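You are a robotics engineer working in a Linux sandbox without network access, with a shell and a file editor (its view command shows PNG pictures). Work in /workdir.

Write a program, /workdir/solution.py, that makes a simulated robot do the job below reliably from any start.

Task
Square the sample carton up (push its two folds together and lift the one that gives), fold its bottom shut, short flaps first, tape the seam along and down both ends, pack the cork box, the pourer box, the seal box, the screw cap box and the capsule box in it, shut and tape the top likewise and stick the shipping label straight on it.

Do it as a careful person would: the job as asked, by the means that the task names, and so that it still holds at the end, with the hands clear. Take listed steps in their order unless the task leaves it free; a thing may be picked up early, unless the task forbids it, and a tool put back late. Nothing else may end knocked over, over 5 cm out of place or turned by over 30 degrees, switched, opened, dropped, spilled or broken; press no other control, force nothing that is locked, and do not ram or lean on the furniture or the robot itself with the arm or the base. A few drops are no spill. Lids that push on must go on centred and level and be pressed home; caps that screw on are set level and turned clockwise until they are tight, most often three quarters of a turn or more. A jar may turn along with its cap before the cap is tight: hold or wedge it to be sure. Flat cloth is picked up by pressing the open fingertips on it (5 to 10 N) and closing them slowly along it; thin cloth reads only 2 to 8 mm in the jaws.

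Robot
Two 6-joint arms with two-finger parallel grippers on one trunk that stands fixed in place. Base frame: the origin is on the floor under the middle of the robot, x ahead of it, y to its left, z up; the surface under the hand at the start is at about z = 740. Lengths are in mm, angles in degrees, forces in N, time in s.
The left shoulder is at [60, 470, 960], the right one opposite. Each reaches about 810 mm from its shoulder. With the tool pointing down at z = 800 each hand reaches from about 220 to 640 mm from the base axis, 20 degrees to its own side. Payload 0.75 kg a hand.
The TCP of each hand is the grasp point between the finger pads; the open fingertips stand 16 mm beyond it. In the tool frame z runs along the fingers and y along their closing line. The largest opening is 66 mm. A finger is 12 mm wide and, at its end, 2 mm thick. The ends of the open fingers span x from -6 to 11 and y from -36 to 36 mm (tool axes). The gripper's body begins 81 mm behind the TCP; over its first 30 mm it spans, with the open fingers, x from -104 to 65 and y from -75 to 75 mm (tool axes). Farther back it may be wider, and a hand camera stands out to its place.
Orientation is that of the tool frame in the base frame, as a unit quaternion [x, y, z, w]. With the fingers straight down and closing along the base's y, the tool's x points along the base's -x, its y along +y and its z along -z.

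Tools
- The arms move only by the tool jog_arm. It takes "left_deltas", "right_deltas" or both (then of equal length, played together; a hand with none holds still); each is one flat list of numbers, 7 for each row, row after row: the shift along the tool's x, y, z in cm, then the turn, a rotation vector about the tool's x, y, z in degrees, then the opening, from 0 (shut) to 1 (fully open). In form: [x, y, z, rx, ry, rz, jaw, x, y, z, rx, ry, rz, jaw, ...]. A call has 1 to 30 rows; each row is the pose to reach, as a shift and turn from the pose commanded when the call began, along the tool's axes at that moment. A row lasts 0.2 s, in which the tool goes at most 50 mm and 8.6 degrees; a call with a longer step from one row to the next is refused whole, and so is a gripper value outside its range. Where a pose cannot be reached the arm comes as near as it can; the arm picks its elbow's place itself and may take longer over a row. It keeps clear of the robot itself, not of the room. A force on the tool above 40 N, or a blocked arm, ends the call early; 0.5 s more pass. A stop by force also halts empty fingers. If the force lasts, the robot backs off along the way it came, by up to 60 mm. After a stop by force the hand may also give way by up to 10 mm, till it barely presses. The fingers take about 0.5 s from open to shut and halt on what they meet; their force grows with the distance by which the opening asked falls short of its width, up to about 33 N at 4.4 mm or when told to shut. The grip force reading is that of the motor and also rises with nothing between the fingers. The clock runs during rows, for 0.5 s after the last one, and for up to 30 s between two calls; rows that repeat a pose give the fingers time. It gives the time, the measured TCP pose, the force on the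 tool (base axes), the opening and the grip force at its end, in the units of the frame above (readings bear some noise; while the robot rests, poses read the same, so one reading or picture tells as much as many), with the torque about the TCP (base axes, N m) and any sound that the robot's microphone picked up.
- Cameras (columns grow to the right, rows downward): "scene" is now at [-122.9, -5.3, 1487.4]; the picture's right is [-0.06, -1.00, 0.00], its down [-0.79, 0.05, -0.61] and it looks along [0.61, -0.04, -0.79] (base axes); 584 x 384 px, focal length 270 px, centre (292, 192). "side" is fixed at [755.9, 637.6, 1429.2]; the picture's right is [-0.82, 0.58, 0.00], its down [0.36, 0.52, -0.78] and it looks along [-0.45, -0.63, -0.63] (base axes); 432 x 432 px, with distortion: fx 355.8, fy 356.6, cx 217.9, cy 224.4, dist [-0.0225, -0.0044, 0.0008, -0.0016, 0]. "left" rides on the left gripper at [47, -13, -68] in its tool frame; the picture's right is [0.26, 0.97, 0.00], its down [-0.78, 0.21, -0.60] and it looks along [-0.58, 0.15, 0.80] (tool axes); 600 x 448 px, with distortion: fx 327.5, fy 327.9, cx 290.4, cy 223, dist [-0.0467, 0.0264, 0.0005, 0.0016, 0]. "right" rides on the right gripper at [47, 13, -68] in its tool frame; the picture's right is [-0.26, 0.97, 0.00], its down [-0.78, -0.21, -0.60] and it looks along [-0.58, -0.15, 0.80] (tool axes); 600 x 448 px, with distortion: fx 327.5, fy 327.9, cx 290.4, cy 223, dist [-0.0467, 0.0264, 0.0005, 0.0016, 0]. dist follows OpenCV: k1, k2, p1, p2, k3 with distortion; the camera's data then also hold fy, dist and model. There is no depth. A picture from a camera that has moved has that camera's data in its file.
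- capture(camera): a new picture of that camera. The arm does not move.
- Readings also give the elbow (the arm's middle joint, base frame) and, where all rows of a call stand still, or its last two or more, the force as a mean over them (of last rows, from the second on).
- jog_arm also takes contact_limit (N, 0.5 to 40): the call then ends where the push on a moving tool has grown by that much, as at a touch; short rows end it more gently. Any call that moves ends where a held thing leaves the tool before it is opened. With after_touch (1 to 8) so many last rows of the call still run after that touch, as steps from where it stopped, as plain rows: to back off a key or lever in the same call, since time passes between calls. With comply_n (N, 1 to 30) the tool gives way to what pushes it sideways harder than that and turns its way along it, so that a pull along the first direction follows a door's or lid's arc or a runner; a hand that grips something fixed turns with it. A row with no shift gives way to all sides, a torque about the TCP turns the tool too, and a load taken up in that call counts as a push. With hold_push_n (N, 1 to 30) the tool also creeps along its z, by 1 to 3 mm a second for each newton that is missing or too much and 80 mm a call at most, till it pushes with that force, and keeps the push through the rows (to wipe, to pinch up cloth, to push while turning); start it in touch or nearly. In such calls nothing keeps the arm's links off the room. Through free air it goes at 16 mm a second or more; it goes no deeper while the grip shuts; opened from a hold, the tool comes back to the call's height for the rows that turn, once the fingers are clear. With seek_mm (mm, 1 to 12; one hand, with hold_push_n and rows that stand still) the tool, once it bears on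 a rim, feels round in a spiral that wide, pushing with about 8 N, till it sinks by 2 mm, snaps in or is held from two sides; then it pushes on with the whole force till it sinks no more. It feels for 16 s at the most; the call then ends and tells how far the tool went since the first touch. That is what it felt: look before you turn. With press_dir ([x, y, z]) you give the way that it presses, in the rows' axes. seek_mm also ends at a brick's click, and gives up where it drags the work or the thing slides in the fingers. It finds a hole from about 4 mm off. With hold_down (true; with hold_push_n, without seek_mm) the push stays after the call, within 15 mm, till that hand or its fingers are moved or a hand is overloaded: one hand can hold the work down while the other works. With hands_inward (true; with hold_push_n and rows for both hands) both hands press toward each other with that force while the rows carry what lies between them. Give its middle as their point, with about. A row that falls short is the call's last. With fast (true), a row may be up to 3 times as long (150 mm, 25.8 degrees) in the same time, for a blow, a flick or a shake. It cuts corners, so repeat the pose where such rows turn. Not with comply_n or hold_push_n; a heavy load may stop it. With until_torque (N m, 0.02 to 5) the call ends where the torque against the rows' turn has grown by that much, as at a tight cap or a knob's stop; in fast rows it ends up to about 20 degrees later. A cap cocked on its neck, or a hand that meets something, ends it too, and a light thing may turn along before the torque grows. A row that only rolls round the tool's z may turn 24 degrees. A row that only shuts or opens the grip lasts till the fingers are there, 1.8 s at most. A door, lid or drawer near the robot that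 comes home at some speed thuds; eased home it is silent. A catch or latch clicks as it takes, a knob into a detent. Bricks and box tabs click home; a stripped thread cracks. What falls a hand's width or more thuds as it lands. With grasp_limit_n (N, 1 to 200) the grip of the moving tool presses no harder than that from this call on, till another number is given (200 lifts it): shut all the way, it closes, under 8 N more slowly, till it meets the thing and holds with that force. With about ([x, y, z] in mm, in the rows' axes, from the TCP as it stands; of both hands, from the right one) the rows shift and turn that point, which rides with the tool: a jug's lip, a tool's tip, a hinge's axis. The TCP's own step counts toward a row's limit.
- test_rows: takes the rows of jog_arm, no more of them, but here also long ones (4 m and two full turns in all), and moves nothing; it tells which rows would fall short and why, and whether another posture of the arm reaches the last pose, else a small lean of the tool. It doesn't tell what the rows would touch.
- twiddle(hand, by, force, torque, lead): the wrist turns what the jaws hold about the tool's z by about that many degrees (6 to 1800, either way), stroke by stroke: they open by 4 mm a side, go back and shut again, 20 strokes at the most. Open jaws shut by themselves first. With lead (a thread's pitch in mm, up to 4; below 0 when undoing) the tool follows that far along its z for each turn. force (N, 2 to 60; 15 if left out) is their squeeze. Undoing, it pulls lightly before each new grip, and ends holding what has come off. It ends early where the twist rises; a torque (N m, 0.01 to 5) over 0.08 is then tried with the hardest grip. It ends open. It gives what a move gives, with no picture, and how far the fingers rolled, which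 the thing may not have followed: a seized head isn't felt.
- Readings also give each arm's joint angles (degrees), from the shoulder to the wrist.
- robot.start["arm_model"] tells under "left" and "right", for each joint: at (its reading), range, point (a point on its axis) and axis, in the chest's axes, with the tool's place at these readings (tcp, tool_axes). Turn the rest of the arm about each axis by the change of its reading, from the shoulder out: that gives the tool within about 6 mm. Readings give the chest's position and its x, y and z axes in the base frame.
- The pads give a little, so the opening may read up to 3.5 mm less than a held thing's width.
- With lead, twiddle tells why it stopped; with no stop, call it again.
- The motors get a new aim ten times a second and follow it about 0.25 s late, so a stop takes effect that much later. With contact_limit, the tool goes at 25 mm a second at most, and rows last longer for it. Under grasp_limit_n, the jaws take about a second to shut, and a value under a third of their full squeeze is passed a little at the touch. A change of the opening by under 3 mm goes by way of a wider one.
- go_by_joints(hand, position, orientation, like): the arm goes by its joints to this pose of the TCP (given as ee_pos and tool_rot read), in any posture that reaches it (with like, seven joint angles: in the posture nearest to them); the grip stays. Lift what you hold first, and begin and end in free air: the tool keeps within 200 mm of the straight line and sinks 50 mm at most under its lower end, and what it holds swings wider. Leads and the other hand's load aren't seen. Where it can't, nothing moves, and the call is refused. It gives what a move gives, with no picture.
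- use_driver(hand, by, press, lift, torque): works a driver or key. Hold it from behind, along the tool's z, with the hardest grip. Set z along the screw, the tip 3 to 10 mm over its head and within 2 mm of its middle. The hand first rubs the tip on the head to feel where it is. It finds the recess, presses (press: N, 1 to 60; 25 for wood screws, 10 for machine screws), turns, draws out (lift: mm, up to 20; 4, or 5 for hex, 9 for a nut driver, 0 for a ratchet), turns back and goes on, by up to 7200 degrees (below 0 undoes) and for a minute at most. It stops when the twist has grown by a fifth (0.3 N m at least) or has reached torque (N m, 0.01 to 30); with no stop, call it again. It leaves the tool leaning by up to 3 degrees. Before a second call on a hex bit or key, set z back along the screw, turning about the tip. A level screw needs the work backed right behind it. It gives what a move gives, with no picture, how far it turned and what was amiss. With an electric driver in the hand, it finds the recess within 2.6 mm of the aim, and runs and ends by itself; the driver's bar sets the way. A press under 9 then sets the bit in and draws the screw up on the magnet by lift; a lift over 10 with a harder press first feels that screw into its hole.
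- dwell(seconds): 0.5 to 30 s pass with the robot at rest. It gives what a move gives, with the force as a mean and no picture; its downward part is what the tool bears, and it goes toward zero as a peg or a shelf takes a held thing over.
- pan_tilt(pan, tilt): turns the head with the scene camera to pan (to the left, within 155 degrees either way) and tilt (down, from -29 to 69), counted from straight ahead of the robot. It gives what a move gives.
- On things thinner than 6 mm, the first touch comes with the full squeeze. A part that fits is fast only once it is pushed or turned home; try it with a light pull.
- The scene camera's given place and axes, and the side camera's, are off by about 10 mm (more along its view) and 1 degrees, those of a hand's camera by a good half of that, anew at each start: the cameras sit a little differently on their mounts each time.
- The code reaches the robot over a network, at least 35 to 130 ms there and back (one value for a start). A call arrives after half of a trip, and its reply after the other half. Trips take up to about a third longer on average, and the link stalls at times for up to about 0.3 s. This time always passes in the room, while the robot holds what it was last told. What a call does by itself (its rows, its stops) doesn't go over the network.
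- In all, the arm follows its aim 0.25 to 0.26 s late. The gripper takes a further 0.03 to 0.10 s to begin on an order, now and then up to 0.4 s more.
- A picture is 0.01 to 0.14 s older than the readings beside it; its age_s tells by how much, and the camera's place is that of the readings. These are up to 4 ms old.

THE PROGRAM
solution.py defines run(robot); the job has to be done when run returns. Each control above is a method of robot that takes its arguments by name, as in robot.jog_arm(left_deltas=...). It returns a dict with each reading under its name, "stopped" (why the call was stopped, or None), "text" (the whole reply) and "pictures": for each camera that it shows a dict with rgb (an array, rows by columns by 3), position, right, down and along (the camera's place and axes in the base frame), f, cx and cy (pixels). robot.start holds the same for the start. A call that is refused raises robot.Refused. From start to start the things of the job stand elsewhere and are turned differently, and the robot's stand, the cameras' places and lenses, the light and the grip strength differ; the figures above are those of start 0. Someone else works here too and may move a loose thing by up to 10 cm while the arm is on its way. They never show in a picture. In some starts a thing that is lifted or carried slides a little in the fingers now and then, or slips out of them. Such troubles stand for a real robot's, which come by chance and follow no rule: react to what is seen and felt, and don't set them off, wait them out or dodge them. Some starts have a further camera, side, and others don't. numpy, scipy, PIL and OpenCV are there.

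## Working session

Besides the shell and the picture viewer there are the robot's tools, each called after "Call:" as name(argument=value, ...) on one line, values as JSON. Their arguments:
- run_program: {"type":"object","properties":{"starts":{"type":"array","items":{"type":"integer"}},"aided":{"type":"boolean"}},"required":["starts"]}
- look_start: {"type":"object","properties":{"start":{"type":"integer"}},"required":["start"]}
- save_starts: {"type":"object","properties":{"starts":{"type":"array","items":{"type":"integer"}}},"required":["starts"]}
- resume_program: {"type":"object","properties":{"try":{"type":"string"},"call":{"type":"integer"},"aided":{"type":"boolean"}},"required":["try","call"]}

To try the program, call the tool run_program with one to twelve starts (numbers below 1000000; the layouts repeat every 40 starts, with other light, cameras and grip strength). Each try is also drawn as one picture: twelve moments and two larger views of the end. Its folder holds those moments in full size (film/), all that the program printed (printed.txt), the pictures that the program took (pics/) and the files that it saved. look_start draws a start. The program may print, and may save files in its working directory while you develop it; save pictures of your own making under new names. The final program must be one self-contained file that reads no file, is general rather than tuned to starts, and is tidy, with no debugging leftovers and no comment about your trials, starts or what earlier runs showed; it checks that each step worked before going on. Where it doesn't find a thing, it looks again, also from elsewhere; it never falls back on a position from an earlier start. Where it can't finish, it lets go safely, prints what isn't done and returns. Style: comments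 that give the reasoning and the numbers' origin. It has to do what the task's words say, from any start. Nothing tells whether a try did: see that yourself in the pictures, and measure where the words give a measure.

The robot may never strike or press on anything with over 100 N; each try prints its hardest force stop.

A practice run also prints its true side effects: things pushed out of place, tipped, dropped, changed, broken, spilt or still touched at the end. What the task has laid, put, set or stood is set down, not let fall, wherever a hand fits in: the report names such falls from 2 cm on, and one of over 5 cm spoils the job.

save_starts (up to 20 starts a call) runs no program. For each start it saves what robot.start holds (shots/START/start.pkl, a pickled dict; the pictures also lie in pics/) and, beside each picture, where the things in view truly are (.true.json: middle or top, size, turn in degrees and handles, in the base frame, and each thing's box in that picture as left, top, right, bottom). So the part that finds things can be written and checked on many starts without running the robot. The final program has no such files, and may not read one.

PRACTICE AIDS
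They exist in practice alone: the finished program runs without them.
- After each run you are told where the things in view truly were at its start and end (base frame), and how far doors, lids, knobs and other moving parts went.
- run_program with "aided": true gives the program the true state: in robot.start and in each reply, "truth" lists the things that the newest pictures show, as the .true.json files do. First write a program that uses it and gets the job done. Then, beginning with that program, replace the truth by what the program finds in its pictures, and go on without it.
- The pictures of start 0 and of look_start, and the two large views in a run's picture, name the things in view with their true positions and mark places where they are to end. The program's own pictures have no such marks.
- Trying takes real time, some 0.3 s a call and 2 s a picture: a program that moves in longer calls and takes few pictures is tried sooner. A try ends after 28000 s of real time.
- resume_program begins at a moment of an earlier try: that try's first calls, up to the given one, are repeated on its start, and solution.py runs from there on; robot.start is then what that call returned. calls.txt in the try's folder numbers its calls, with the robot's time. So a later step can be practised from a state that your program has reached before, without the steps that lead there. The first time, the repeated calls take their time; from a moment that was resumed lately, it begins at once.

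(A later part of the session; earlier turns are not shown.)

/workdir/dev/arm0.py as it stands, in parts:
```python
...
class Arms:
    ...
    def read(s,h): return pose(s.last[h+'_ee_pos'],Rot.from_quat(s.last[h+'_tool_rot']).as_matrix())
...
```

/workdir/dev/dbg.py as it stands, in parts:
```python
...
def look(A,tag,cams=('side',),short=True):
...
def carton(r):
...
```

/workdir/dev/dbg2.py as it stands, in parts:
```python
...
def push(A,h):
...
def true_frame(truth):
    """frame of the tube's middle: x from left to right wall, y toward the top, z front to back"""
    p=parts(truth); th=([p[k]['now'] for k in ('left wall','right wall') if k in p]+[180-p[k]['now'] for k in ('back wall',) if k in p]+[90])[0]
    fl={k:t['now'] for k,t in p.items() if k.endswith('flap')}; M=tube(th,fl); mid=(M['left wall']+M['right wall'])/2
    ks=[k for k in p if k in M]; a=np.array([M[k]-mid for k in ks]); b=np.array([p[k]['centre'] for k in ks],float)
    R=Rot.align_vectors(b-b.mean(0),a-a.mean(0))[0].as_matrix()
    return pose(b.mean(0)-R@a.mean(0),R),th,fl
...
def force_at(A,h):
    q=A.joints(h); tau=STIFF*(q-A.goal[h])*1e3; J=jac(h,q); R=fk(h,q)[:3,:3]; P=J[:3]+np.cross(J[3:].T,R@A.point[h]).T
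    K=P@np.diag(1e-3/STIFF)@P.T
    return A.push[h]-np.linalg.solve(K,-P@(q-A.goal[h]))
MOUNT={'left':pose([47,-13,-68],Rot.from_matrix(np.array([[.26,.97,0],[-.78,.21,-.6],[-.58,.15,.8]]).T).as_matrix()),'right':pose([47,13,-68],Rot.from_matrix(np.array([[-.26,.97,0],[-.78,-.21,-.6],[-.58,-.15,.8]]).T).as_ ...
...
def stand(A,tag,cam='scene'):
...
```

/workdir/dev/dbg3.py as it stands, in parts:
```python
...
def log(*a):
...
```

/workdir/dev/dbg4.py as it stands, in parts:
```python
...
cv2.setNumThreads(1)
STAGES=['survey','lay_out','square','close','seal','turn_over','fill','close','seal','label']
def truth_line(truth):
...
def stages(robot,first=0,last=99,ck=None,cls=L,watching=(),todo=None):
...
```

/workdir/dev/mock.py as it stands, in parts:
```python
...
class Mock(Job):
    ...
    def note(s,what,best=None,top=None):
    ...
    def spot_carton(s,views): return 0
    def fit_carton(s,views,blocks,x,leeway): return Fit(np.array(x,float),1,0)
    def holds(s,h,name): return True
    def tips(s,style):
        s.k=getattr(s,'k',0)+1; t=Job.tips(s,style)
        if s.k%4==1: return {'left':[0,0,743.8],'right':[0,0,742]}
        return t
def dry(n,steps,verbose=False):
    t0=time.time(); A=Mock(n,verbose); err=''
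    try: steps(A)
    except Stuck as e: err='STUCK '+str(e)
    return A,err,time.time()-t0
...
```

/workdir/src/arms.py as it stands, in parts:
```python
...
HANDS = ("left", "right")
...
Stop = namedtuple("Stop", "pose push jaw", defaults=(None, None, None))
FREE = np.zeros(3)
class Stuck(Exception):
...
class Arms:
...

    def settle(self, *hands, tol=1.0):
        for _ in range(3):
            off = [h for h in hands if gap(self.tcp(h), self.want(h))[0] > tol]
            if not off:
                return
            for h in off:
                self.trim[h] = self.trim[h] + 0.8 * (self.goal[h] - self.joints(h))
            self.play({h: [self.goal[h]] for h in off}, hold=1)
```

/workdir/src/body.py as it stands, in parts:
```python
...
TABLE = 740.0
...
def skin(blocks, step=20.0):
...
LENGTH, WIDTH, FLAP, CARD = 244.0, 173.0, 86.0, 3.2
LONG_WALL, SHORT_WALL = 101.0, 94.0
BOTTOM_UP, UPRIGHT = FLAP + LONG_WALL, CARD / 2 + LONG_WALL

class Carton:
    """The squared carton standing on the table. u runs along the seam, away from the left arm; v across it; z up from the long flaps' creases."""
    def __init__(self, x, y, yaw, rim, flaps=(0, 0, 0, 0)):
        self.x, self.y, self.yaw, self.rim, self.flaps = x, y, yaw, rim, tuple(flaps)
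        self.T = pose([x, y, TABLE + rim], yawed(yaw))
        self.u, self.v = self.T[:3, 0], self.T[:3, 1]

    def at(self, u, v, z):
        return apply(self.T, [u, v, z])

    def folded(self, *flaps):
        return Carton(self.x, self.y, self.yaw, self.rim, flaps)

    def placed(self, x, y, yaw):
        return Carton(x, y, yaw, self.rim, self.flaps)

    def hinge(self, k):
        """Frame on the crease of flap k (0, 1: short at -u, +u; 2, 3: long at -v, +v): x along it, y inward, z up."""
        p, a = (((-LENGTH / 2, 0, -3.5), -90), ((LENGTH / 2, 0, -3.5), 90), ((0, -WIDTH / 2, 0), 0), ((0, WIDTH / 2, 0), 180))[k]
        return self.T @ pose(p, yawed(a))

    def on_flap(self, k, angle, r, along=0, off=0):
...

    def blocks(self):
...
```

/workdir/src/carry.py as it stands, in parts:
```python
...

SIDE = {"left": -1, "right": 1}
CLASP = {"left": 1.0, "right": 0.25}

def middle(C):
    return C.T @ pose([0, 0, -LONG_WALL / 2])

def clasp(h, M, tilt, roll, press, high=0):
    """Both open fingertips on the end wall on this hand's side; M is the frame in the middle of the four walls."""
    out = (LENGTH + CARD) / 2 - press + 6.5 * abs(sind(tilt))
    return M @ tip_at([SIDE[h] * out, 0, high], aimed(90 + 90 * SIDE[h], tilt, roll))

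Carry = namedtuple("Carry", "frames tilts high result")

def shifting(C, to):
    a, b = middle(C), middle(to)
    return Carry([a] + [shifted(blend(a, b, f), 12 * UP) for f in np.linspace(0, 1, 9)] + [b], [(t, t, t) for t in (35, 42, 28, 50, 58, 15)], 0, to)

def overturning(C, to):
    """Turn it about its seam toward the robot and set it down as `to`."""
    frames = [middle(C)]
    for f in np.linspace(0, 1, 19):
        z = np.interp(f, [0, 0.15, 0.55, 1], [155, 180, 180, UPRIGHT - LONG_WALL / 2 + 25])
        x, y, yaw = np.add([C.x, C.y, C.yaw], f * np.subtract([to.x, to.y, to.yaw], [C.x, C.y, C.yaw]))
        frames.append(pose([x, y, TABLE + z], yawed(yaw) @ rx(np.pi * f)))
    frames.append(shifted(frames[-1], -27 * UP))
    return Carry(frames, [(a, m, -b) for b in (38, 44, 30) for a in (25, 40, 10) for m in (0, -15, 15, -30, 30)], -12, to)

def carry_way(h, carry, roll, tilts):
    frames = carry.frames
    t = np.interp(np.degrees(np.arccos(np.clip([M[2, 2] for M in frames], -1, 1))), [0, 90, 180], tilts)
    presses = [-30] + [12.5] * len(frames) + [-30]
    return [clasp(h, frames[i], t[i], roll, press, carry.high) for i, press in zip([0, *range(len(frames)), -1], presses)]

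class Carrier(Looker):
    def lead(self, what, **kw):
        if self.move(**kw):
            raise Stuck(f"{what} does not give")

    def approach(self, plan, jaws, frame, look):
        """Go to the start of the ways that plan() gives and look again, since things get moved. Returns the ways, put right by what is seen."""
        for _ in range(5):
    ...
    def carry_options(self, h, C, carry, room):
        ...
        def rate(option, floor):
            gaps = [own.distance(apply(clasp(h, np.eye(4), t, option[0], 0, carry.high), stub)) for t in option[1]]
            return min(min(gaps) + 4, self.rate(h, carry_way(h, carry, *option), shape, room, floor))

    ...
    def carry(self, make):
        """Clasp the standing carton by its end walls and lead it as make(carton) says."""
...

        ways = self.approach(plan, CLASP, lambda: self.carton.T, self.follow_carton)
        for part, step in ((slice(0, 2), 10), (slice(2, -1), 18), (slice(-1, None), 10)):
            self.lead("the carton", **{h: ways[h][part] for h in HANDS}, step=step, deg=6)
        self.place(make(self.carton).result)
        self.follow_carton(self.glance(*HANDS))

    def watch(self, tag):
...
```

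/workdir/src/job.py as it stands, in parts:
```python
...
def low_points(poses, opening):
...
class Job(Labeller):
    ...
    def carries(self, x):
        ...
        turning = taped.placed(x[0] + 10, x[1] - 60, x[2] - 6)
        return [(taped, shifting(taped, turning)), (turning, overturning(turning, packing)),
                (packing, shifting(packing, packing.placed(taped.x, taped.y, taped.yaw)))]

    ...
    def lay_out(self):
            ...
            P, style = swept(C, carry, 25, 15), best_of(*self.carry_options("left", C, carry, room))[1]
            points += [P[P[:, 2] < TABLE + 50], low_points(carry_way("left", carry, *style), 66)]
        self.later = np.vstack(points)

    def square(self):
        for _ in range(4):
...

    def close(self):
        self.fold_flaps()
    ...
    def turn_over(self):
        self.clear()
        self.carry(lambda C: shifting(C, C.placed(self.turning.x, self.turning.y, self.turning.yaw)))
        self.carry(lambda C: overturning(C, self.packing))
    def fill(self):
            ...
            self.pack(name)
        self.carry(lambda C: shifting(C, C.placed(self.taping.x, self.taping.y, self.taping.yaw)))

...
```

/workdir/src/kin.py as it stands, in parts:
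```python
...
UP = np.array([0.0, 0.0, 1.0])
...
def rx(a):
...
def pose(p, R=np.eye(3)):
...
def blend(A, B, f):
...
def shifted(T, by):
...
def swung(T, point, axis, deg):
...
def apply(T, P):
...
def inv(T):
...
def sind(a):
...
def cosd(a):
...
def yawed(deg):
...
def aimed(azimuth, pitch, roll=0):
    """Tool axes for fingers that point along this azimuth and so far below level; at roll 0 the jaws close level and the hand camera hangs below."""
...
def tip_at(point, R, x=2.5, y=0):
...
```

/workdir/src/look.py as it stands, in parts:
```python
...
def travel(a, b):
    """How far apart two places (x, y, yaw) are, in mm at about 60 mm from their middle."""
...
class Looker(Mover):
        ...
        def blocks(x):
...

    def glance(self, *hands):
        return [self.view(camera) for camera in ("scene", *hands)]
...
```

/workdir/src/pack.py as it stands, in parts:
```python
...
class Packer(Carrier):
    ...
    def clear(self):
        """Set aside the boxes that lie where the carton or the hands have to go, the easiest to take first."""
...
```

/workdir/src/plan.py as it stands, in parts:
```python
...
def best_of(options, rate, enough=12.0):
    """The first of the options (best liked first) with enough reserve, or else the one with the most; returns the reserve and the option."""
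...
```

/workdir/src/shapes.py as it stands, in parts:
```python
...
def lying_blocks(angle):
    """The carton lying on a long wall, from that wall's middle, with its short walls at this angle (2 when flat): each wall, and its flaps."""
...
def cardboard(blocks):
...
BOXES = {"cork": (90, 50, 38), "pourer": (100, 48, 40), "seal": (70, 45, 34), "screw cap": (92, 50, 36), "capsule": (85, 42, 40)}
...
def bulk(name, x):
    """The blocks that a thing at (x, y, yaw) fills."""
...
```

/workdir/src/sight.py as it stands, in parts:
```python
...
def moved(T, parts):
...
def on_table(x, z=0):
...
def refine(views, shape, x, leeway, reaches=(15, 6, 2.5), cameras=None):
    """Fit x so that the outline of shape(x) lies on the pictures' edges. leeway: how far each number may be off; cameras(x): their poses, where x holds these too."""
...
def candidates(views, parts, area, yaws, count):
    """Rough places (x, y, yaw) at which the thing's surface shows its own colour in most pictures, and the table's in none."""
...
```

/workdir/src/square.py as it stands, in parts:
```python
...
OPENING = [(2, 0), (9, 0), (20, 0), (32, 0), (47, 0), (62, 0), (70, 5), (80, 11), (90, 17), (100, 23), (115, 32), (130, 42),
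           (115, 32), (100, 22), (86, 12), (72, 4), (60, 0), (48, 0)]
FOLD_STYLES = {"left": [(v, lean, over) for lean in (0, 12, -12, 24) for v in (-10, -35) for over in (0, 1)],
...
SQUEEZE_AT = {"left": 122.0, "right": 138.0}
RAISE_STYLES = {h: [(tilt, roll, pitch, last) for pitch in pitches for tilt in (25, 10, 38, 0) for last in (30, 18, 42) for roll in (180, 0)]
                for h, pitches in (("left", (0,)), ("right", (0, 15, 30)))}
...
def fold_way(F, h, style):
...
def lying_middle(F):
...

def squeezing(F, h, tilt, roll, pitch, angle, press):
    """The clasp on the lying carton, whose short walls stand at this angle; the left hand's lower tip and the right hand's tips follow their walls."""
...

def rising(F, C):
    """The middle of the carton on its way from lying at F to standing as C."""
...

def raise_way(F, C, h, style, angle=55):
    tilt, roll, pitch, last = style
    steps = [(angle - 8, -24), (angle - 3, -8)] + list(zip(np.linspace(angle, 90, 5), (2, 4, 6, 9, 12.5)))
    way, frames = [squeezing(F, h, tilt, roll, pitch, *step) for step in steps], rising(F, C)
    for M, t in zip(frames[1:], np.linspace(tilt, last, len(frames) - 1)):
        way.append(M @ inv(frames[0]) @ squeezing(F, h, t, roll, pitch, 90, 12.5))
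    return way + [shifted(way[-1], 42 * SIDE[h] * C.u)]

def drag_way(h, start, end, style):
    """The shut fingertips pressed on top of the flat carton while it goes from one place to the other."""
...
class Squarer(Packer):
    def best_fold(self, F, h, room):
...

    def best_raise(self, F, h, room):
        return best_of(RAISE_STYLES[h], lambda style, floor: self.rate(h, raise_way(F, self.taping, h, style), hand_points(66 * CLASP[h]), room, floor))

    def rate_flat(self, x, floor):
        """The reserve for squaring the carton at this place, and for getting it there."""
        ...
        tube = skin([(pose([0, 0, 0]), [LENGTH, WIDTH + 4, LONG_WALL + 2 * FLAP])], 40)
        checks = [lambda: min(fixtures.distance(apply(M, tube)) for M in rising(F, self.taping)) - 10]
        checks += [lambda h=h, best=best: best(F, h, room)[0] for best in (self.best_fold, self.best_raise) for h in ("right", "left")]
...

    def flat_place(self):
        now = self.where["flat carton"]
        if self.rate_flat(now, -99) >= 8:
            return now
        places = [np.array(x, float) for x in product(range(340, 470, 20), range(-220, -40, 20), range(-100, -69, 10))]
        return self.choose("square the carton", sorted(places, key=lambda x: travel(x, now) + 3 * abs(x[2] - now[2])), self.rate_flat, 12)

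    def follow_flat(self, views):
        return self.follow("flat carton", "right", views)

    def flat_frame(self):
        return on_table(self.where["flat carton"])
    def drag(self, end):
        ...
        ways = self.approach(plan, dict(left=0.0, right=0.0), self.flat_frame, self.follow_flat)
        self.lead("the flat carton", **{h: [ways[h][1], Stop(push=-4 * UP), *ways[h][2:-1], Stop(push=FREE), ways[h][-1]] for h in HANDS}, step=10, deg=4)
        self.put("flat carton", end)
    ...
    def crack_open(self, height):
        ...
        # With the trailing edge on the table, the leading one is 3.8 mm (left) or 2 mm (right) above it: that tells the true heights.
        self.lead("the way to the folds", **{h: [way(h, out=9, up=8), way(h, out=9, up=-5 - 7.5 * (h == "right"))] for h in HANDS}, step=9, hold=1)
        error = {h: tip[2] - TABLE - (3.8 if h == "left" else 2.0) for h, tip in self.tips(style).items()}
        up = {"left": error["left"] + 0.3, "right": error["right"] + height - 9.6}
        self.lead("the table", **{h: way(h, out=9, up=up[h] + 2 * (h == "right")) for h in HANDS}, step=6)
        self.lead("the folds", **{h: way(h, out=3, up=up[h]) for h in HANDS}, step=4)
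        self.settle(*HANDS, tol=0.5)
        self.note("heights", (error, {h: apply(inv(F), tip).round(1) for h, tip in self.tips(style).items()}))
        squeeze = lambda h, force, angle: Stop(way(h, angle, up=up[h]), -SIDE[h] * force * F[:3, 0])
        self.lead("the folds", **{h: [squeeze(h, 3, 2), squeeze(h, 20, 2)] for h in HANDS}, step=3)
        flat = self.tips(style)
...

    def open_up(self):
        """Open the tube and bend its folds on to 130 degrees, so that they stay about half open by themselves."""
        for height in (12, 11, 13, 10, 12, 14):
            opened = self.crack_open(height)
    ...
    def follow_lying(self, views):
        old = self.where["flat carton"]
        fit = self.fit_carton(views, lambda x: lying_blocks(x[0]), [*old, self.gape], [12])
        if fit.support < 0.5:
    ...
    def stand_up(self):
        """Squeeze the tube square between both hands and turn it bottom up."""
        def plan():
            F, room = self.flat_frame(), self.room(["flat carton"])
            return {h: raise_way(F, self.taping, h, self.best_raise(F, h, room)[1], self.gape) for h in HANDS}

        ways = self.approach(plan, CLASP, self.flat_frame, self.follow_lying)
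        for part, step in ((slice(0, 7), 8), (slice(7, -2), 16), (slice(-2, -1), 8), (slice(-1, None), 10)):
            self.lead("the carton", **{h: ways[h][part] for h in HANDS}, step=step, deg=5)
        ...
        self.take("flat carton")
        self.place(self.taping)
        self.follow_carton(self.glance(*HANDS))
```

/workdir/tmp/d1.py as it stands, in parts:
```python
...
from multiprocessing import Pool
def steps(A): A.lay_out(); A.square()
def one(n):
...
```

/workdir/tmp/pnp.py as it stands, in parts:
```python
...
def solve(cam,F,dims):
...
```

View /workdir/tmp/a.png

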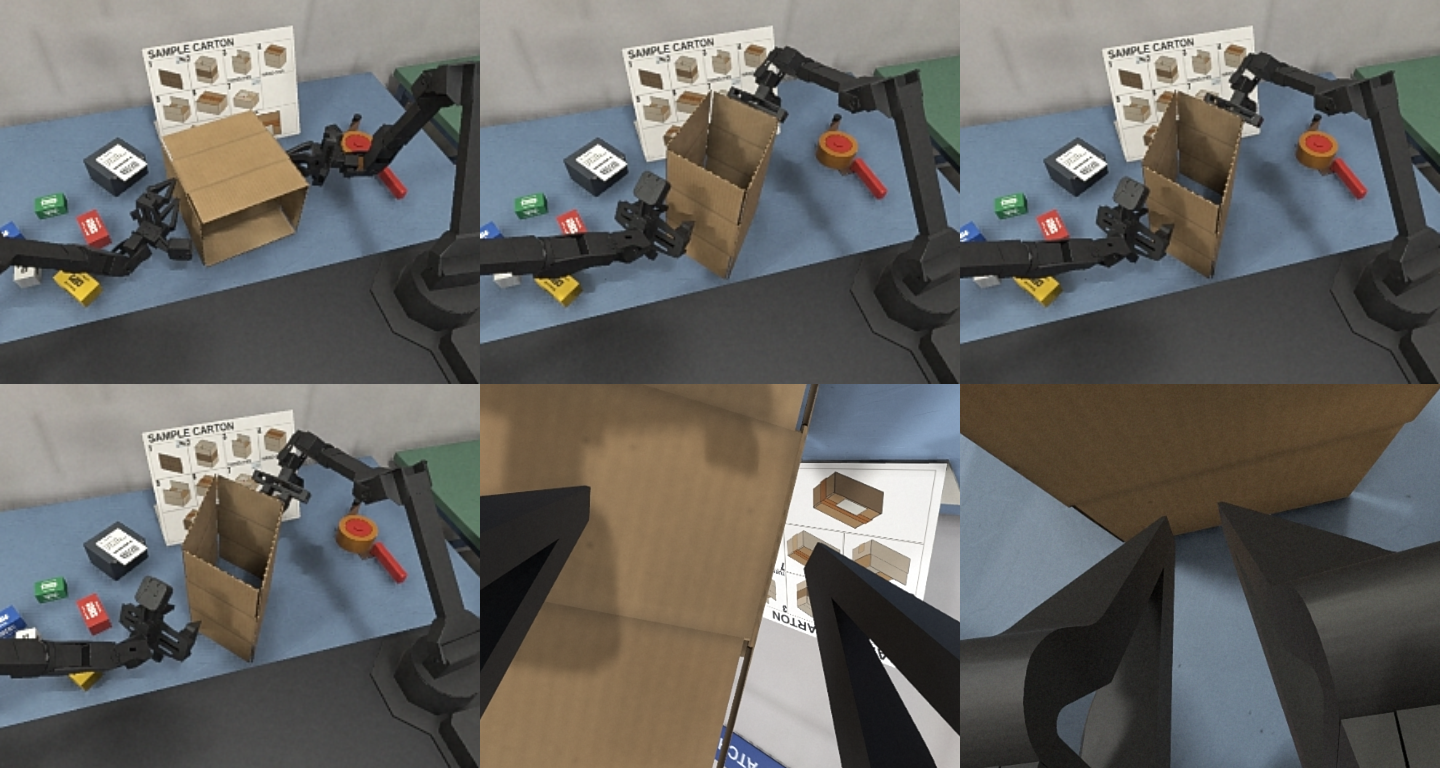

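```bash
cd /workdir && export OMP_NUM_THREADS=1 OPENBLAS_NUM_THREADS=1 && python - <<'E'
def sub(p,*pairs):
    s=open(p).read()
    for a,b in pairs:
        assert a in s,(p,a)
        s=s.replace(a,b)
    open(p,'w').write(s)
def between(p,a,b,new):
    s=open(p).read(); i=s.index(a); j=s.index(b,i) if b else len(s); open(p,'w').write(s[:i]+new+s[j:])
open('tools/ed.py','w').write('''def sub(p,*pairs):
    p='/workdir/'+p; s=open(p).read()
    for a,b in pairs:
        assert a in s,(p,a)
        s=s.replace(a,b)
    open(p,'w').write(s)
def between(p,a,b,new):
    p='/workdir/'+p; s=open(p).read(); i=s.index(a); j=s.index(b,i+1) if b else len(s); open(p,'w').write(s[:i]+new+s[j:])
''')
sub('dev/dbg2.py',("return A.push[h]-np.linalg.solve(K,-P@(q-A.goal[h]))","return A.push[h]-np.linalg.solve(K,P@(q-A.goal[h]))"),
    ("    ks=[k for k in p if k in M]; a=","    ks=[k for k in p if k in M]; assert len(ks)>2; a="))
# carton with skew
between('src/body.py','class Carton:','    def hinge(','''class Carton:
    """The opened carton standing on the table. u runs along the seam, away from the left arm; v across it; z up from the long flaps' creases.
    skew: how far its corners are from square."""
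    def __init__(self, x, y, yaw, rim, flaps=(0, 0, 0, 0), skew=0):
        self.x, self.y, self.yaw, self.rim, self.flaps, self.skew = x, y, yaw, rim, tuple(flaps), skew
        self.T = pose([x, y, TABLE + rim], yawed(yaw))
        self.u, self.v = self.T[:3, 0], self.T[:3, 1]

    def at(self, u, v, z):
        return apply(self.T, [u, v, z])

    def folded(self, *flaps):
        return Carton(self.x, self.y, self.yaw, self.rim, flaps)

    def placed(self, x, y, yaw, skew=0):
        return Carton(x, y, yaw, self.rim, self.flaps, skew)

''')
sub('src/body.py',('''        p, a = (((-LENGTH / 2, 0, -3.5), -90), ((LENGTH / 2, 0, -3.5), 90), ((0, -WIDTH / 2, 0), 0), ((0, WIDTH / 2, 0), 180))[k]
''','''        across = yawed(-self.skew)[:, 1] * WIDTH / 2
        p, a = (((-LENGTH / 2, 0, -3.5), -90 - self.skew), ((LENGTH / 2, 0, -3.5), 90 - self.skew), (-across, 0), (across, 180))[k]
'''))
between('src/look.py','    def fit_carton(','    def glance(','''    def fit_carton(self, views, blocks, guesses, leeway):
        """Fit a carton made of blocks(the rest of x) at the place x[:3], from each guess in turn; if it isn't there, look up to 140 mm around."""
        shape, first, best = lambda x: moved(on_table(x), cardboard(blocks(x[3:]))), np.array(guesses[0], float), Fit(None, -1, None)

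        def starts():
            yield from guesses
            for place in candidates(views, cardboard(blocks(first[3:])), first[:2, None] + [-140, 140], first[2] + np.arange(-45, 46, 5), 2):
                yield np.r_[place, first[3:]]

        for x in starts():
            best = max(best, refine(views, shape, x, np.array([15, 15, 10, *leeway]), (25, 10, 5, 2.5)), key=lambda fit: fit.support)
            if best.support > 0.72:
                break
        self.note("carton", np.round(best.x, 1), best.support * 100)
        return best

    def spot_carton(self, views):
        """Bring the standing carton's place up to date, and note how its flaps stand."""
        C = self.carton
        limp = C.rim == BOTTOM_UP and not any(C.flaps)
        guesses = [[C.x, C.y, C.yaw + more, C.skew + more, *C.flaps] for more in (0, 10, 20)[:1 + 2 * limp]]
        fit = self.fit_carton(views, lambda x: [(shifted(T, -TABLE * UP), size) for T, size in Carton(0, 0, 0, C.rim, x[1:], x[0]).blocks()],
                              guesses, [8 if limp else 2, 5, 5, 5, 5])
        if fit.support < 0.5:
            return None
        self.place(C.placed(*fit.x[:4]))
        self.flaps_seen = fit.x[4:]
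        return travel([C.x, C.y, C.yaw], fit.x) + abs(C.yaw - fit.x[2])

''')
between('src/carry.py','SIDE = ','class Carrier','''SIDE = {"left": -1, "right": 1}
CLASP = {"left": 1.0, "right": 0.25}
SQUEEZE = 7.0

def middle(C):
    """The frame in the middle of the four walls, square to the end walls."""
    return C.T @ pose([0, 0, -LONG_WALL / 2], yawed(-C.skew))

def clasp(h, M, tilt, roll, out=0, high=0, skew=0):
    """Both open fingertips on the end wall on this hand's side."""
    wall = SIDE[h] * (LENGTH / 2 * yawed(skew)[:, 0] + [CARD / 2 + out + 6.5 * abs(sind(tilt)), 0, 0])
    return M @ tip_at(wall + high * UP, aimed(90 + 90 * SIDE[h], tilt, roll))

def poses_of(stops):
    return [stop.pose for stop in stops]

Carry = namedtuple("Carry", "frames skews tilts high result")

def shifting(C, x, y, yaw, skew=0):
    """Lift it a little and set it down there; on the way the end walls are led to this skew."""
    to = C.placed(x, y, yaw)
    a, b, share = middle(C), middle(to), np.linspace(0, 1, 9)
    return Carry([a] + [shifted(blend(a, b, f), 12 * UP) for f in share] + [b], np.r_[C.skew, C.skew + np.minimum(2 * share, 1) * (skew - C.skew), skew],
                 [(t, t, t) for t in (35, 42, 28, 50, 58, 15)], 0, to)

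def overturning(C, to):
    """Turn it about its seam toward the robot and set it down as `to`."""
    frames = [middle(C)]
    for f in np.linspace(0, 1, 19):
        z = np.interp(f, [0, 0.15, 0.55, 1], [155, 180, 180, UPRIGHT - LONG_WALL / 2 + 25])
        x, y, yaw = np.add([C.x, C.y, C.yaw], f * np.subtract([to.x, to.y, to.yaw], [C.x, C.y, C.yaw]))
        frames.append(pose([x, y, TABLE + z], yawed(yaw) @ rx(np.pi * f)))
    frames.append(shifted(frames[-1], -27 * UP))
    return Carry(frames, np.zeros(21), [(a, m, -b) for b in (38, 44, 30) for a in (25, 40, 10) for m in (0, -15, 15, -30, 30)], -12, to)

def carry_way(h, carry, roll, tilts):
    frames, n = carry.frames, len(carry.frames)
    t = np.interp(np.degrees(np.arccos(np.clip([M[2, 2] for M in frames], -1, 1))), [0, 90, 180], tilts)
    steps = [(0, 30, 0), (0, 0, 0)] + [(i, -1, SQUEEZE) for i in range(n)] + [(-1, 2, 0), (-1, 30, 0)]
    return [Stop(clasp(h, frames[i], t[i], roll, out, carry.high, carry.skews[i]), -SIDE[h] * force * frames[i][:3, 0]) for i, out, force in steps]

''')
sub('src/carry.py',("self.rate(h, carry_way(h, carry, *option), shape","self.rate(h, poses_of(carry_way(h, carry, *option)), shape"),
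    ("0, carry.high), stub))","0, carry.high, C.skew), stub))"),
    ('''((slice(0, 2), 10), (slice(2, -1), 18), (slice(-1, None), 10)):
            self.lead("the carton", **{h: ways[h][part] for h in HANDS}, step=step, deg=6)
''','''((slice(0, 3), 10), (slice(3, -3), 18), (slice(-3, -2), 8), (slice(-2, None), 10)):
            self.lead("the carton", **{h: ways[h][part] for h in HANDS}, step=step, deg=6)
            self.watch("carrying")
'''))
sub('src/arms.py',("def settle(self, *hands, tol=1.0):\n        for _ in range(3):","def settle(self, *hands, tol=1.0):\n        for _ in range(3 if tol > 0.7 else 6):"))
between('src/square.py','def squeezing(','def rising(','''def squeezing(F, h, tilt, roll, pitch, angle, out):
    """The clasp on the lying carton, whose short walls stand at this angle; the left hand's lower tip and the right hand's tips follow their walls."""
    r = SQUEEZE_AT[h] - 33 * (h == "left")
    T = clasp(h, lying_middle(F), tilt, roll, out)
    T = swung(T, T[:3, 3] + 16 * T[:3, 2], F[:3, 1], -SIDE[h] * pitch)
    return shifted(T, F[:3, :3] @ [r * cosd(angle), 0, r * (sind(angle) - 1) + SQUEEZE_AT[h] - 85])

''')
between('src/square.py','def raise_way(','def drag_way(','''def raise_way(F, C, h, style, angle=55):
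    tilt, roll, pitch, last = style
    steps = [(angle - 8, 24, 0), (angle - 3, 8, 0)] + list(zip(np.linspace(angle, 90, 5), (0, 0, 0, 0, -1), (0.5, 1.5, 2.5, 4, SQUEEZE)))
    way, frames = [Stop(squeezing(F, h, tilt, roll, pitch, a, out), -SIDE[h] * force * F[:3, 0]) for a, out, force in steps], rising(F, C)
    for M, t in zip(frames[1:], np.linspace(tilt, last, len(frames) - 1)):
        way.append(Stop(M @ inv(frames[0]) @ squeezing(F, h, t, roll, pitch, 90, -1), -SIDE[h] * SQUEEZE * M[:3, 0]))
    return way + [Stop(shifted(way[-1].pose, out * SIDE[h] * C.u), FREE) for out in (3, 31)]

''')
sub('src/square.py',("(86, 12), (72, 4), (60, 0), (48, 0)]","(86, 12), (72, 4), (62, 0)]"),
 ('''    def best_raise(self, F, h, room):
        return best_of(RAISE_STYLES[h], lambda style, floor: self.rate(h, raise_way(F, self.taping, h, style), hand''','''    def best_raise(self, F, h, room, angle=52):
        return best_of(RAISE_STYLES[h], lambda style, floor: self.rate(h, poses_of(raise_way(F, self.turning, h, style, angle)), hand'''),
 ("rising(F, self.taping)","rising(F, self.turning)"),
 ("raise_way(F, self.taping, h, self.best_raise(F, h, room)[1], self.gape)","raise_way(F, self.turning, h, self.best_raise(F, h, room, self.gape)[1], self.gape)"),
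 ("(slice(7, -2), 16), (slice(-2, -1), 8), (slice(-1, None), 10)","(slice(7, 12), 16), (slice(12, -3), 16), (slice(-3, -2), 8), (slice(-2, None), 10)"),
 ("self.place(self.taping)","self.place(self.turning.folded(0, 0, 0, 0))"),
 ("lambda x: lying_blocks(x[0]), [*old, self.gape], [12])","lambda x: lying_blocks(x[0]), [[*old, self.gape + off] for off in (0, -10, 10, -20)], [12])"),
 ("for height in (12, 11, 13, 10, 12, 14):","for height in (11, 11, 10.4, 11.6, 11, 9.8, 12.2, 11):"),
 ("[way(h, out=9, up=8), way(h, out=9, up=-5 - 7.5 * (h == \"right\"))]","[way(h, out=12, up=8), way(h, out=12, up=-5 - 7.5 * (h == \"right\"))]"),
 ("error = {h: tip[2] - TABLE - (3.8 if h == \"left\" else 2.0) for","error = {h: min(tip[2] - TABLE - (3.8 if h == \"left\" else 2.0), 3) for"),
 ("way(h, out=9, up=up[h] + 2 * (h == \"right\"))","way(h, out=11, up=up[h])"),
 ('''        self.lead("the folds", **{h: way(h, out=3, up=up[h]) for h in HANDS}, step=4)
        self.settle(*HANDS, tol=0.5)''','''        self.lead("the folds", **{h: way(h, out=4, up=up[h]) for h in HANDS}, step=4)
        self.settle(*HANDS, tol=0.45)'''),
)
between('src/square.py','''        self.lead("the folds", **{h: [squeeze(h, 3, 2)''','    def open_up','''        span = lambda: np.linalg.norm(np.subtract(*self.tips(style).values()))
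        tell = lambda what: self.note(what, {h: apply(inv(F), tip).round(1) for h, tip in self.tips(style).items()}, span())
        for force in (3, 8, 14, 20):
            self.lead("the folds", **{h: squeeze(h, force, 2) for h in HANDS}, step=3)
            tell(f"force {force}")
            flat = span()
            if flat < 399:
                break
        else:
            self.watch("squeezed")
            self.lead("the folds", **{h: [squeeze(h, 20, 9), squeeze(h, 14, 20)] for h in HANDS}, step=5)
            tell("lifted")
            self.watch("lifted")
            if 3.5 < flat - span() < 20:
                return F, style, up
            self.lead("the folds", **{h: squeeze(h, 10, 2) for h in HANDS}, step=10)
        self.lead("the folds", **{h: [squeeze(h, 0, 2), way(h, out=12), way(h, out=12, up=45)] for h in HANDS}, step=10)

''')
sub('src/square.py',('''[ways[h][1], Stop(push=-4 * UP), *ways[h][2:-1], Stop(push=FREE), ways[h][-1]] for h in HANDS}, step=10, deg=4)''',
 '''[ways[h][1], Stop(push=-4 * UP), Stop(push=-4 * UP + pull[h]), *ways[h][2:-1], Stop(push=-4 * UP), Stop(push=FREE), ways[h][-1]]
                                        for h in HANDS}, step=10, deg=4)'''),
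 ('''        self.lead("the flat carton"''','''        moves = {h: ways[h][-2][:3, 3] - ways[h][1][:3, 3] for h in HANDS}
        pull = {h: 2.2 * move / max(np.linalg.norm(move), 10) for h, move in moves.items()}
        self.lead("the flat carton"'''))
between('src/square.py','    def flat_place(','    def follow_flat','''    def flat_place(self):
        """The place nearest to where it lies at which the carton can be squared, and the reserve there."""
        now = self.where["flat carton"]
        places = [np.array(x, float) for x in product(range(340, 470, 20), range(-220, -40, 20), range(-100, -69, 10))]
        value, x = best_of([now] + sorted(places, key=lambda x: travel(x, now) + 3 * abs(x[2] - now[2])), self.rate_flat, 10)
        self.note("square the carton", x, value)
        if value < -2:
            raise Stuck("there is no way to square the carton")
        return x, value

''')
between('src/job.py','    def square(','    def close(','''    def make_room(self):
        x, reserve = self.flat_place()
        for _ in range(4):
            now, room = self.where["flat carton"], self.room(["flat carton", *BOXES])
            if travel(now, x) < 4 or self.rate_flat(now, -99) > max(reserve - 5, 0):
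                x = now
            F, footprints = on_table(x), [skin(bulk("flat carton", y), 25) for y in np.linspace(now, x, 5)]
            ways = [(fold_way(F, "left", self.best_fold(F, "left", room)[1]), 0), (poses_of(raise_way(F, self.turning, "left", self.best_raise(F, "left", room)[1])), 66)]
            self.keep_out = np.vstack([self.later, *footprints, *(low_points(*way) for way in ways)])
            self.clear()
            if x is now:
                return
            self.drag(x)

    def true_up(self):
        """Take the tube to the taping place and leave it square: it is led a little past square, as it springs back."""
        self.keep_out, past = self.later, 2.0
        for _ in range(4):
            self.carry(lambda C: shifting(C, self.taping.x, self.taping.y, self.taping.yaw, -past))
            if abs(self.carton.skew) < 1.5:
                return
            past = np.clip(past + 0.7 * self.carton.skew, -2, 10)

''')
sub('src/job.py',("shifting(taped, turning))","shifting(taped, turning.x, turning.y, turning.yaw))"),("shifting(packing, packing.placed(taped.x, taped.y, taped.yaw))","shifting(packing, taped.x, taped.y, taped.yaw)"),
  ('low_points(carry_way("left", carry, *style), 66)','low_points(poses_of(carry_way("left", carry, *style)), 66)'),
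  ("shifting(C, C.placed(self.turning.x, self.turning.y, self.turning.yaw))","shifting(C, self.turning.x, self.turning.y, self.turning.yaw)"),
  ("shifting(C, C.placed(self.taping.x, self.taping.y, self.taping.yaw))","shifting(C, self.taping.x, self.taping.y, self.taping.yaw)"))
sub('dev/dbg4.py',("'survey','lay_out','square','close'","'survey','lay_out','make_room','open_up','stand_up','true_up','close'"))
sub('dev/mock.py',("def fit_carton(s,views,blocks,x,leeway): return Fit(np.array(x,float),1,0)","def fit_carton(s,views,blocks,x,leeway): return Fit(np.array(x[0],float),1,0)"))
between('dev/mock.py','    def tips(','def dry(','''    def tips(s,style):
        t=Job.tips(s,style)
        return {'left':np.array([0,0,743.8]),'right':np.array([0,0,742])} if t['right'][2]<745 else t
''')
sub('tmp/d1.py',("A.square()","A.make_room(); A.open_up(); A.stand_up(); A.true_up()"))
E
time python tmp/d1.py 8; python tmp/d1.py 1 23 2 20 10 4
```

```text
8 20s 157 T [355,-190,-47]:11 P [345,-60,-75]:9 F [445,-165,-90]:13 S [400,340,0]:10 [520,340,60]:12 
1 22s 157 T [355,-190,-47]:11 P [345,-60,-75]:9 F [420,-60,-100]:11 S [460,440,90]:10 
23 18s 199 T [355,-190,-47]:11 P [345,-60,-75]:9 F [340,-100,-80]:13 S [480,380,60]:12 
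2 5s 104 T [385,-210,-47]:10 P [345,-45,-75]:9 F [494,-114,-90]:11 S [360,380,30]:12 [480,380,120]:10 
20 23s 184 T [355,-190,-47]:11 P [345,-60,-75]:9 F [395,-15,-90]:11 S [420,400,90]:14 
10 20s 176 T [355,-190,-47]:11 P [345,-60,-75]:9 F [414,-164,-87]:12 S [460,380,120]:13 
4 19s 164 T [355,-190,-47]:11 P [345,-60,-75]:9 F [377,-104,-76]:13 S [400,400,30]:14 
real	0m21.246s
user	0m20.706s
sys	0m0.286s
```

```bash
cd /workdir && cat > solution.py <<'E'
import sys; sys.path[:0]=['/workdir/dev']
from dbg4 import *
def run(robot):
    stages(robot,0,6,watching=('open_up','stand_up','true_up','close'))
E
cat > tools/lg.sh <<'E'
#!/bin/bash
# lg.sh RUN [from-stage-name] [exclude-regex]
for d in /workdir/runs/$1*; do echo "## $(basename $d)"; sed -n "/===== .*${2:-}/,\$p" $d/log.txt | grep -v "^  File\|^    [a-zA-Z^~]\|^Traceback\|^$" | grep -v "${3:-spot }" | sed 's/array//g; s/  */ /g; s/\[ /[/g' | cut -c1-${W:-170}; done
E
chmod +x tools/lg.sh
```

```text
(no output)
```

Call:
run_program(starts=[10,4,1], aided=true)

```text
start 10: the program ran to its end; ended at 348 s after 237 calls; force stops 0; side effects: none; picture: runs/067_start10/film.png
truly, at the start (base frame, mm): sample carton middle [414.0, -164.0, 742.0], turned -87.0 degrees; cork box middle [443.0, 165.0, 759.0], turned -163.0 degrees; sample carton inside top [369.0, -167.0, 828.0], turned -87.0 degrees; pourer box middle [429.0, 56.0, 760.0], turned -40.0 degrees; seal box middle [549.0, 268.0, 757.0], turned 93.0 degrees; screw cap box middle [306.0, 205.0, 758.0], turned 39.0 degrees; capsule box middle [380.0, 312.0, 760.0], turned 1.0 degrees; shipping label middle [603.0, 74.0, 815.0], turned -54.0 degrees; label feeder middle [624.0, 89.0, 777.0], turned -54.0 degrees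; sample carton left bottom flap middle [322.0, -134.0, 749.0], turned to 0.0 degrees (shut 90.0, open 0.0); sample carton front bottom flap middle [320.0, -170.0, 742.0], turned to 0.0 degrees (shut 90.0, open 0.0); sample carton left wall middle [412.0, -129.0, 749.0], turned to 2.0 degrees (shut 90.0, open 0.0); sample carton left top flap middle [502.0, -124.0, 749.0], turned to 0.0 degrees (shut 90.0, open 0.0); sample carton back bottom flap middle [330.0, -339.0, 752.0], turned to 0.0 degrees (shut 90.0, open 0.0); sample carton front top flap middle [508.0, -159.0, 742.0], turned to 0.0 degrees (shut 90.0, open 0.0); sample carton back wall middle [423.0, -334.0, 752.0], turned to 178.0 degrees (shut 90.0, open 0.0)
truly, at the end (base frame, mm): sample carton middle [398.0, -365.0, 876.0], turned -44.0 degrees; cork box middle [443.0, 165.0, 759.0], turned -163.0 degrees; sample carton inside top [458.0, -302.0, 921.0], turned -44.0 degrees; pourer box middle [458.0, 381.0, 760.0], turned 121.0 degrees; seal box middle [549.0, 268.0, 757.0], turned 93.0 degrees; screw cap box middle [306.0, 205.0, 758.0], turned 39.0 degrees; capsule box middle [380.0, 312.0, 760.0], turned 1.0 degrees; shipping label middle [603.0, 74.0, 815.0], turned -54.0 degrees; sample carton front bottom flap middle [398.0, -365.0, 970.0], turned to 0.5 degrees (shut 90.0, open 0.0); sample carton right bottom flap middle [567.0, -424.0, 966.0], turned to 0.9 degrees (shut 90.0, open 0.0); sample carton left wall middle [393.0, -255.0, 876.0], turned to 59.9 degrees (shut 90.0, open 0.0); sample carton back bottom flap middle [564.0, -314.0, 970.0], turned to -1.1 degrees (shut 90.0, open 0.0); sample carton left bottom flap middle [394.0, -256.0, 966.0], turned to 1.2 degrees (shut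 90.0, open 0.0); sample carton left top flap middle [393.0, -255.0, 787.0], turned to -0.2 degrees (shut 90.0, open 0.0); sample carton right wall middle [568.0, -425.0, 876.0], turned to 59.9 degrees (shut 90.0, open 0.0); sample carton back wall middle [563.0, -315.0, 876.0], turned to 120.1 degrees (shut 90.0, open 0.0)
truly, parts that move: sample carton left bottom flap turns from 90 (shut) to 0 (open) degrees: 0 at the start, 0 to 1.5 on the way, 1.2 at the end; sample carton front bottom flap turns from 90 (shut) to 0 (open) degrees: 0 at the start, -3.1 to 0.5 on the way, 0.5 at the end; sample carton left wall turns from 90 (shut) to 0 (open) degrees: 2 at the start, 2 to 127.9 on the way, 59.9 at the end; sample carton left top flap turns from 90 (shut) to 0 (open) degrees: 0 at the start, -0.6 to 0 on the way, -0.2 at the end; sample carton back bottom flap turns from 90 (shut) to 0 (open) degrees: 0 at the start, -1.3 to 0.7 on the way, -1.1 at the end; sample carton front top flap turns from 90 (shut) to 0 (open) degrees: 0 at the start, -0.3 to 0.4 on the way, -0.3 at the end; sample carton back wall turns from 90 (shut) to 0 (open) degrees: 178 at the start, 52.1 to 178 on the way, 120.1 at the end; sample carton right bottom flap turns from 90 (shut) to 0 (open) degrees: -0 at the start, -0 to 3.1 on the way, 0.9 at the end
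FAILED close Stuck('the right arm met something on its way: stopped in row 8 (right hand): the held thing left the tool; the commanded pose is now the measured one')

start 4: the program ran to its end; ended at 350 s after 239 calls; force stops 0; side effects: none; picture: runs/067_start4/film.png
truly, at the start (base frame, mm): sample carton middle [377.0, -104.0, 742.0], turned -76.0 degrees; cork box middle [427.0, 298.0, 759.0], turned 98.0 degrees; sample carton inside top [334.0, -115.0, 828.0], turned -76.0 degrees; pourer box middle [342.0, 101.0, 760.0], turned -147.0 degrees; seal box middle [472.0, 136.0, 757.0], turned 113.0 degrees; screw cap box middle [327.0, 324.0, 758.0], turned 132.0 degrees; capsule box middle [506.0, 286.0, 760.0], turned -97.0 degrees; shipping label middle [631.0, 201.0, 815.0], turned -98.0 degrees; sample carton left bottom flap middle [281.0, -92.0, 749.0], turned to 0.0 degrees (shut 90.0, open 0.0); sample carton front bottom flap middle [286.0, -127.0, 742.0], turned to 0.0 degrees (shut 90.0, open 0.0); sample carton left wall middle [368.0, -70.0, 749.0], turned to 2.0 degrees (shut 90.0, open 0.0); label feeder middle [657.0, 197.0, 777.0], turned -98.0 degrees; sample carton left top flap middle [456.0, -48.0, 749.0], turned to 0.0 degrees (shut 90.0, open 0.0); sample carton front top flap middle [468.0, -81.0, 742.0], turned to 0.0 degrees (shut 90.0, open 0.0); sample carton back bottom flap middle [328.0, -292.0, 752.0], turned to 0.0 degrees (shut 90.0, open 0.0); sample carton back wall middle [419.0, -269.0, 752.0], turned to 178.0 degrees (shut 90.0, open 0.0)
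truly, at the end (base frame, mm): sample carton middle [293.0, -220.0, 876.0], turned -11.0 degrees; cork box middle [427.0, 298.0, 759.0], turned 98.0 degrees; sample carton inside top [310.0, -135.0, 921.0], turned -11.0 degrees; pourer box middle [398.0, 402.0, 760.0], turned -149.0 degrees; seal box middle [472.0, 136.0, 757.0], turned 113.0 degrees; screw cap box middle [327.0, 324.0, 758.0], turned 132.0 degrees; capsule box middle [506.0, 286.0, 760.0], turned -97.0 degrees; shipping label middle [631.0, 201.0, 815.0], turned -98.0 degrees; sample carton left bottom flap middle [244.0, -144.0, 966.0], turned to 1.1 degrees (shut 90.0, open 0.0); sample carton right wall middle [482.0, -193.0, 876.0], turned to 47.0 degrees (shut 90.0, open 0.0); sample carton left wall middle [244.0, -144.0, 876.0], turned to 47.0 degrees (shut 90.0, open 0.0); sample carton right bottom flap middle [481.0, -193.0, 966.0], turned to 0.2 degrees (shut 90.0, open 0.0); sample carton front bottom flap middle [293.0, -220.0, 970.0], turned to -0.0 degrees (shut 90.0, open 0.0); sample carton right top flap middle [481.0, -193.0, 787.0], turned to -0.0 degrees (shut 90.0, open 0.0); sample carton back bottom flap middle [432.0, -117.0, 970.0], turned to -0.0 degrees (shut 90.0, open 0.0); sample carton back wall middle [432.0, -117.0, 876.0], turned to 133.0 degrees (shut 90.0, open 0.0)
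truly, parts that move: sample carton left bottom flap turns from 90 (shut) to 0 (open) degrees: 0 at the start, 0 to 1.3 on the way, 1.1 at the end; sample carton front bottom flap turns from 90 (shut) to 0 (open) degrees: 0 at the start, 0 to 0.1 on the way, -0 at the end; sample carton left wall turns from 90 (shut) to 0 (open) degrees: 2 at the start, 2 to 129.5 on the way, 47 at the end; sample carton left top flap turns from 90 (shut) to 0 (open) degrees: 0 at the start, 0 to 0 on the way, -0 at the end; sample carton front top flap turns from 90 (shut) to 0 (open) degrees: 0 at the start, 0 to 1 on the way, 0.3 at the end; sample carton back bottom flap turns from 90 (shut) to 0 (open) degrees: 0 at the start, 0 to 0 on the way, -0 at the end; sample carton back wall turns from 90 (shut) to 0 (open) degrees: 178 at the start, 50.5 to 178 on the way, 133 at the end; sample carton right bottom flap turns from 90 (shut) to 0 (open) degrees: -0 at the start, -0 to 0.2 on the way, 0.2 at the end
FAILED close Stuck('the right hand cannot reach [ 450. -281.  992.]')

start 1: the program ran to its end; ended at 199 s after 97 calls; force stops 1, the hardest at 40 N; side effects: none; picture: runs/067_start1/film.png
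truly, at the start (base frame, mm): sample carton middle [475.0, -61.0, 742.0], turned -86.0 degrees; cork box middle [451.0, 155.0, 759.0], turned 118.0 degrees; sample carton inside top [430.0, -64.0, 828.0], turned -86.0 degrees; pourer box middle [367.0, 367.0, 760.0], turned -169.0 degrees; seal box middle [632.0, 277.0, 757.0], turned -147.0 degrees; screw cap box middle [333.0, 200.0, 758.0], turned 109.0 degrees; capsule box middle [486.0, 304.0, 760.0], turned -149.0 degrees; shipping label middle [590.0, 129.0, 815.0], turned -84.0 degrees; sample carton left bottom flap middle [382.0, -33.0, 749.0], turned to 0.0 degrees (shut 90.0, open 0.0); sample carton front bottom flap middle [381.0, -68.0, 742.0], turned to 0.0 degrees (shut 90.0, open 0.0); sample carton back bottom flap middle [393.0, -237.0, 752.0], turned to 0.0 degrees (shut 90.0, open 0.0); sample carton left wall middle [472.0, -26.0, 749.0], turned to 2.0 degrees (shut 90.0, open 0.0); label feeder middle [616.0, 131.0, 777.0], turned -84.0 degrees; sample carton back wall middle [487.0, -231.0, 752.0], turned to 178.0 degrees (shut 90.0, open 0.0); sample carton left top flap middle [562.0, -20.0, 749.0], turned to 0.0 degrees (shut 90.0, open 0.0); sample carton front top flap middle [568.0, -54.0, 742.0], turned to 0.0 degrees (shut 90.0, open 0.0)
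truly, at the end (base frame, mm): sample carton middle [406.0, -56.0, 742.0], turned -98.0 degrees; cork box middle [457.0, 439.0, 759.0], turned 90.0 degrees; sample carton inside top [362.0, -49.0, 828.0], turned -98.0 degrees; pourer box middle [367.0, 367.0, 760.0], turned -169.0 degrees; seal box middle [632.0, 277.0, 757.0], turned -147.0 degrees; screw cap box middle [333.0, 200.0, 758.0], turned 109.0 degrees; capsule box middle [486.0, 304.0, 760.0], turned -149.0 degrees; shipping label middle [590.0, 129.0, 815.0], turned -84.0 degrees; sample carton left wall middle [411.0, -21.0, 749.0], turned to 2.0 degrees (shut 90.0, open 0.0); sample carton right wall middle [377.0, -259.0, 745.0], turned to 2.0 degrees (shut 90.0, open 0.0); sample carton right bottom flap middle [288.0, -246.0, 745.0], turned to -0.0 degrees (shut 90.0, open 0.0); sample carton left bottom flap middle [322.0, -8.0, 749.0], turned to 0.0 degrees (shut 90.0, open 0.0); sample carton back wall middle [382.0, -224.0, 752.0], turned to 178.0 degrees (shut 90.0, open 0.0); sample carton left top flap middle [500.0, -34.0, 749.0], turned to 0.0 degrees (shut 90.0, open 0.0); sample carton back bottom flap middle [289.0, -210.0, 752.0], turned to 0.0 degrees (shut 90.0, open 0.0); sample carton front bottom flap middle [313.0, -42.0, 742.0], turned to 0.1 degrees (shut 90.0, open 0.0)
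truly, parts that move: sample carton left bottom flap turns from 90 (shut) to 0 (open) degrees: 0 at the start, 0 to 0 on the way, 0 at the end; sample carton front bottom flap turns from 90 (shut) to 0 (open) degrees: 0 at the start, 0 to 0.1 on the way, 0.1 at the end; sample carton back bottom flap turns from 90 (shut) to 0 (open) degrees: 0 at the start, 0 to 0 on the way, 0 at the end; sample carton left wall turns from 90 (shut) to 0 (open) degrees: 2 at the start, 2 to 2 on the way, 2 at the end; sample carton back wall turns from 90 (shut) to 0 (open) degrees: 178 at the start, 178 to 178 on the way, 178 at the end; sample carton left top flap turns from 90 (shut) to 0 (open) degrees: 0 at the start, 0 to 0 on the way, 0 at the end; sample carton front top flap turns from 90 (shut) to 0 (open) degrees: 0 at the start, 0 to 0.1 on the way, 0.1 at the end; sample carton back top flap turns from 90 (shut) to 0 (open) degrees: 0 at the start, 0 to 0 on the way, 0 at the end
FAILED open_up Stuck('the way to the folds does not give')
```

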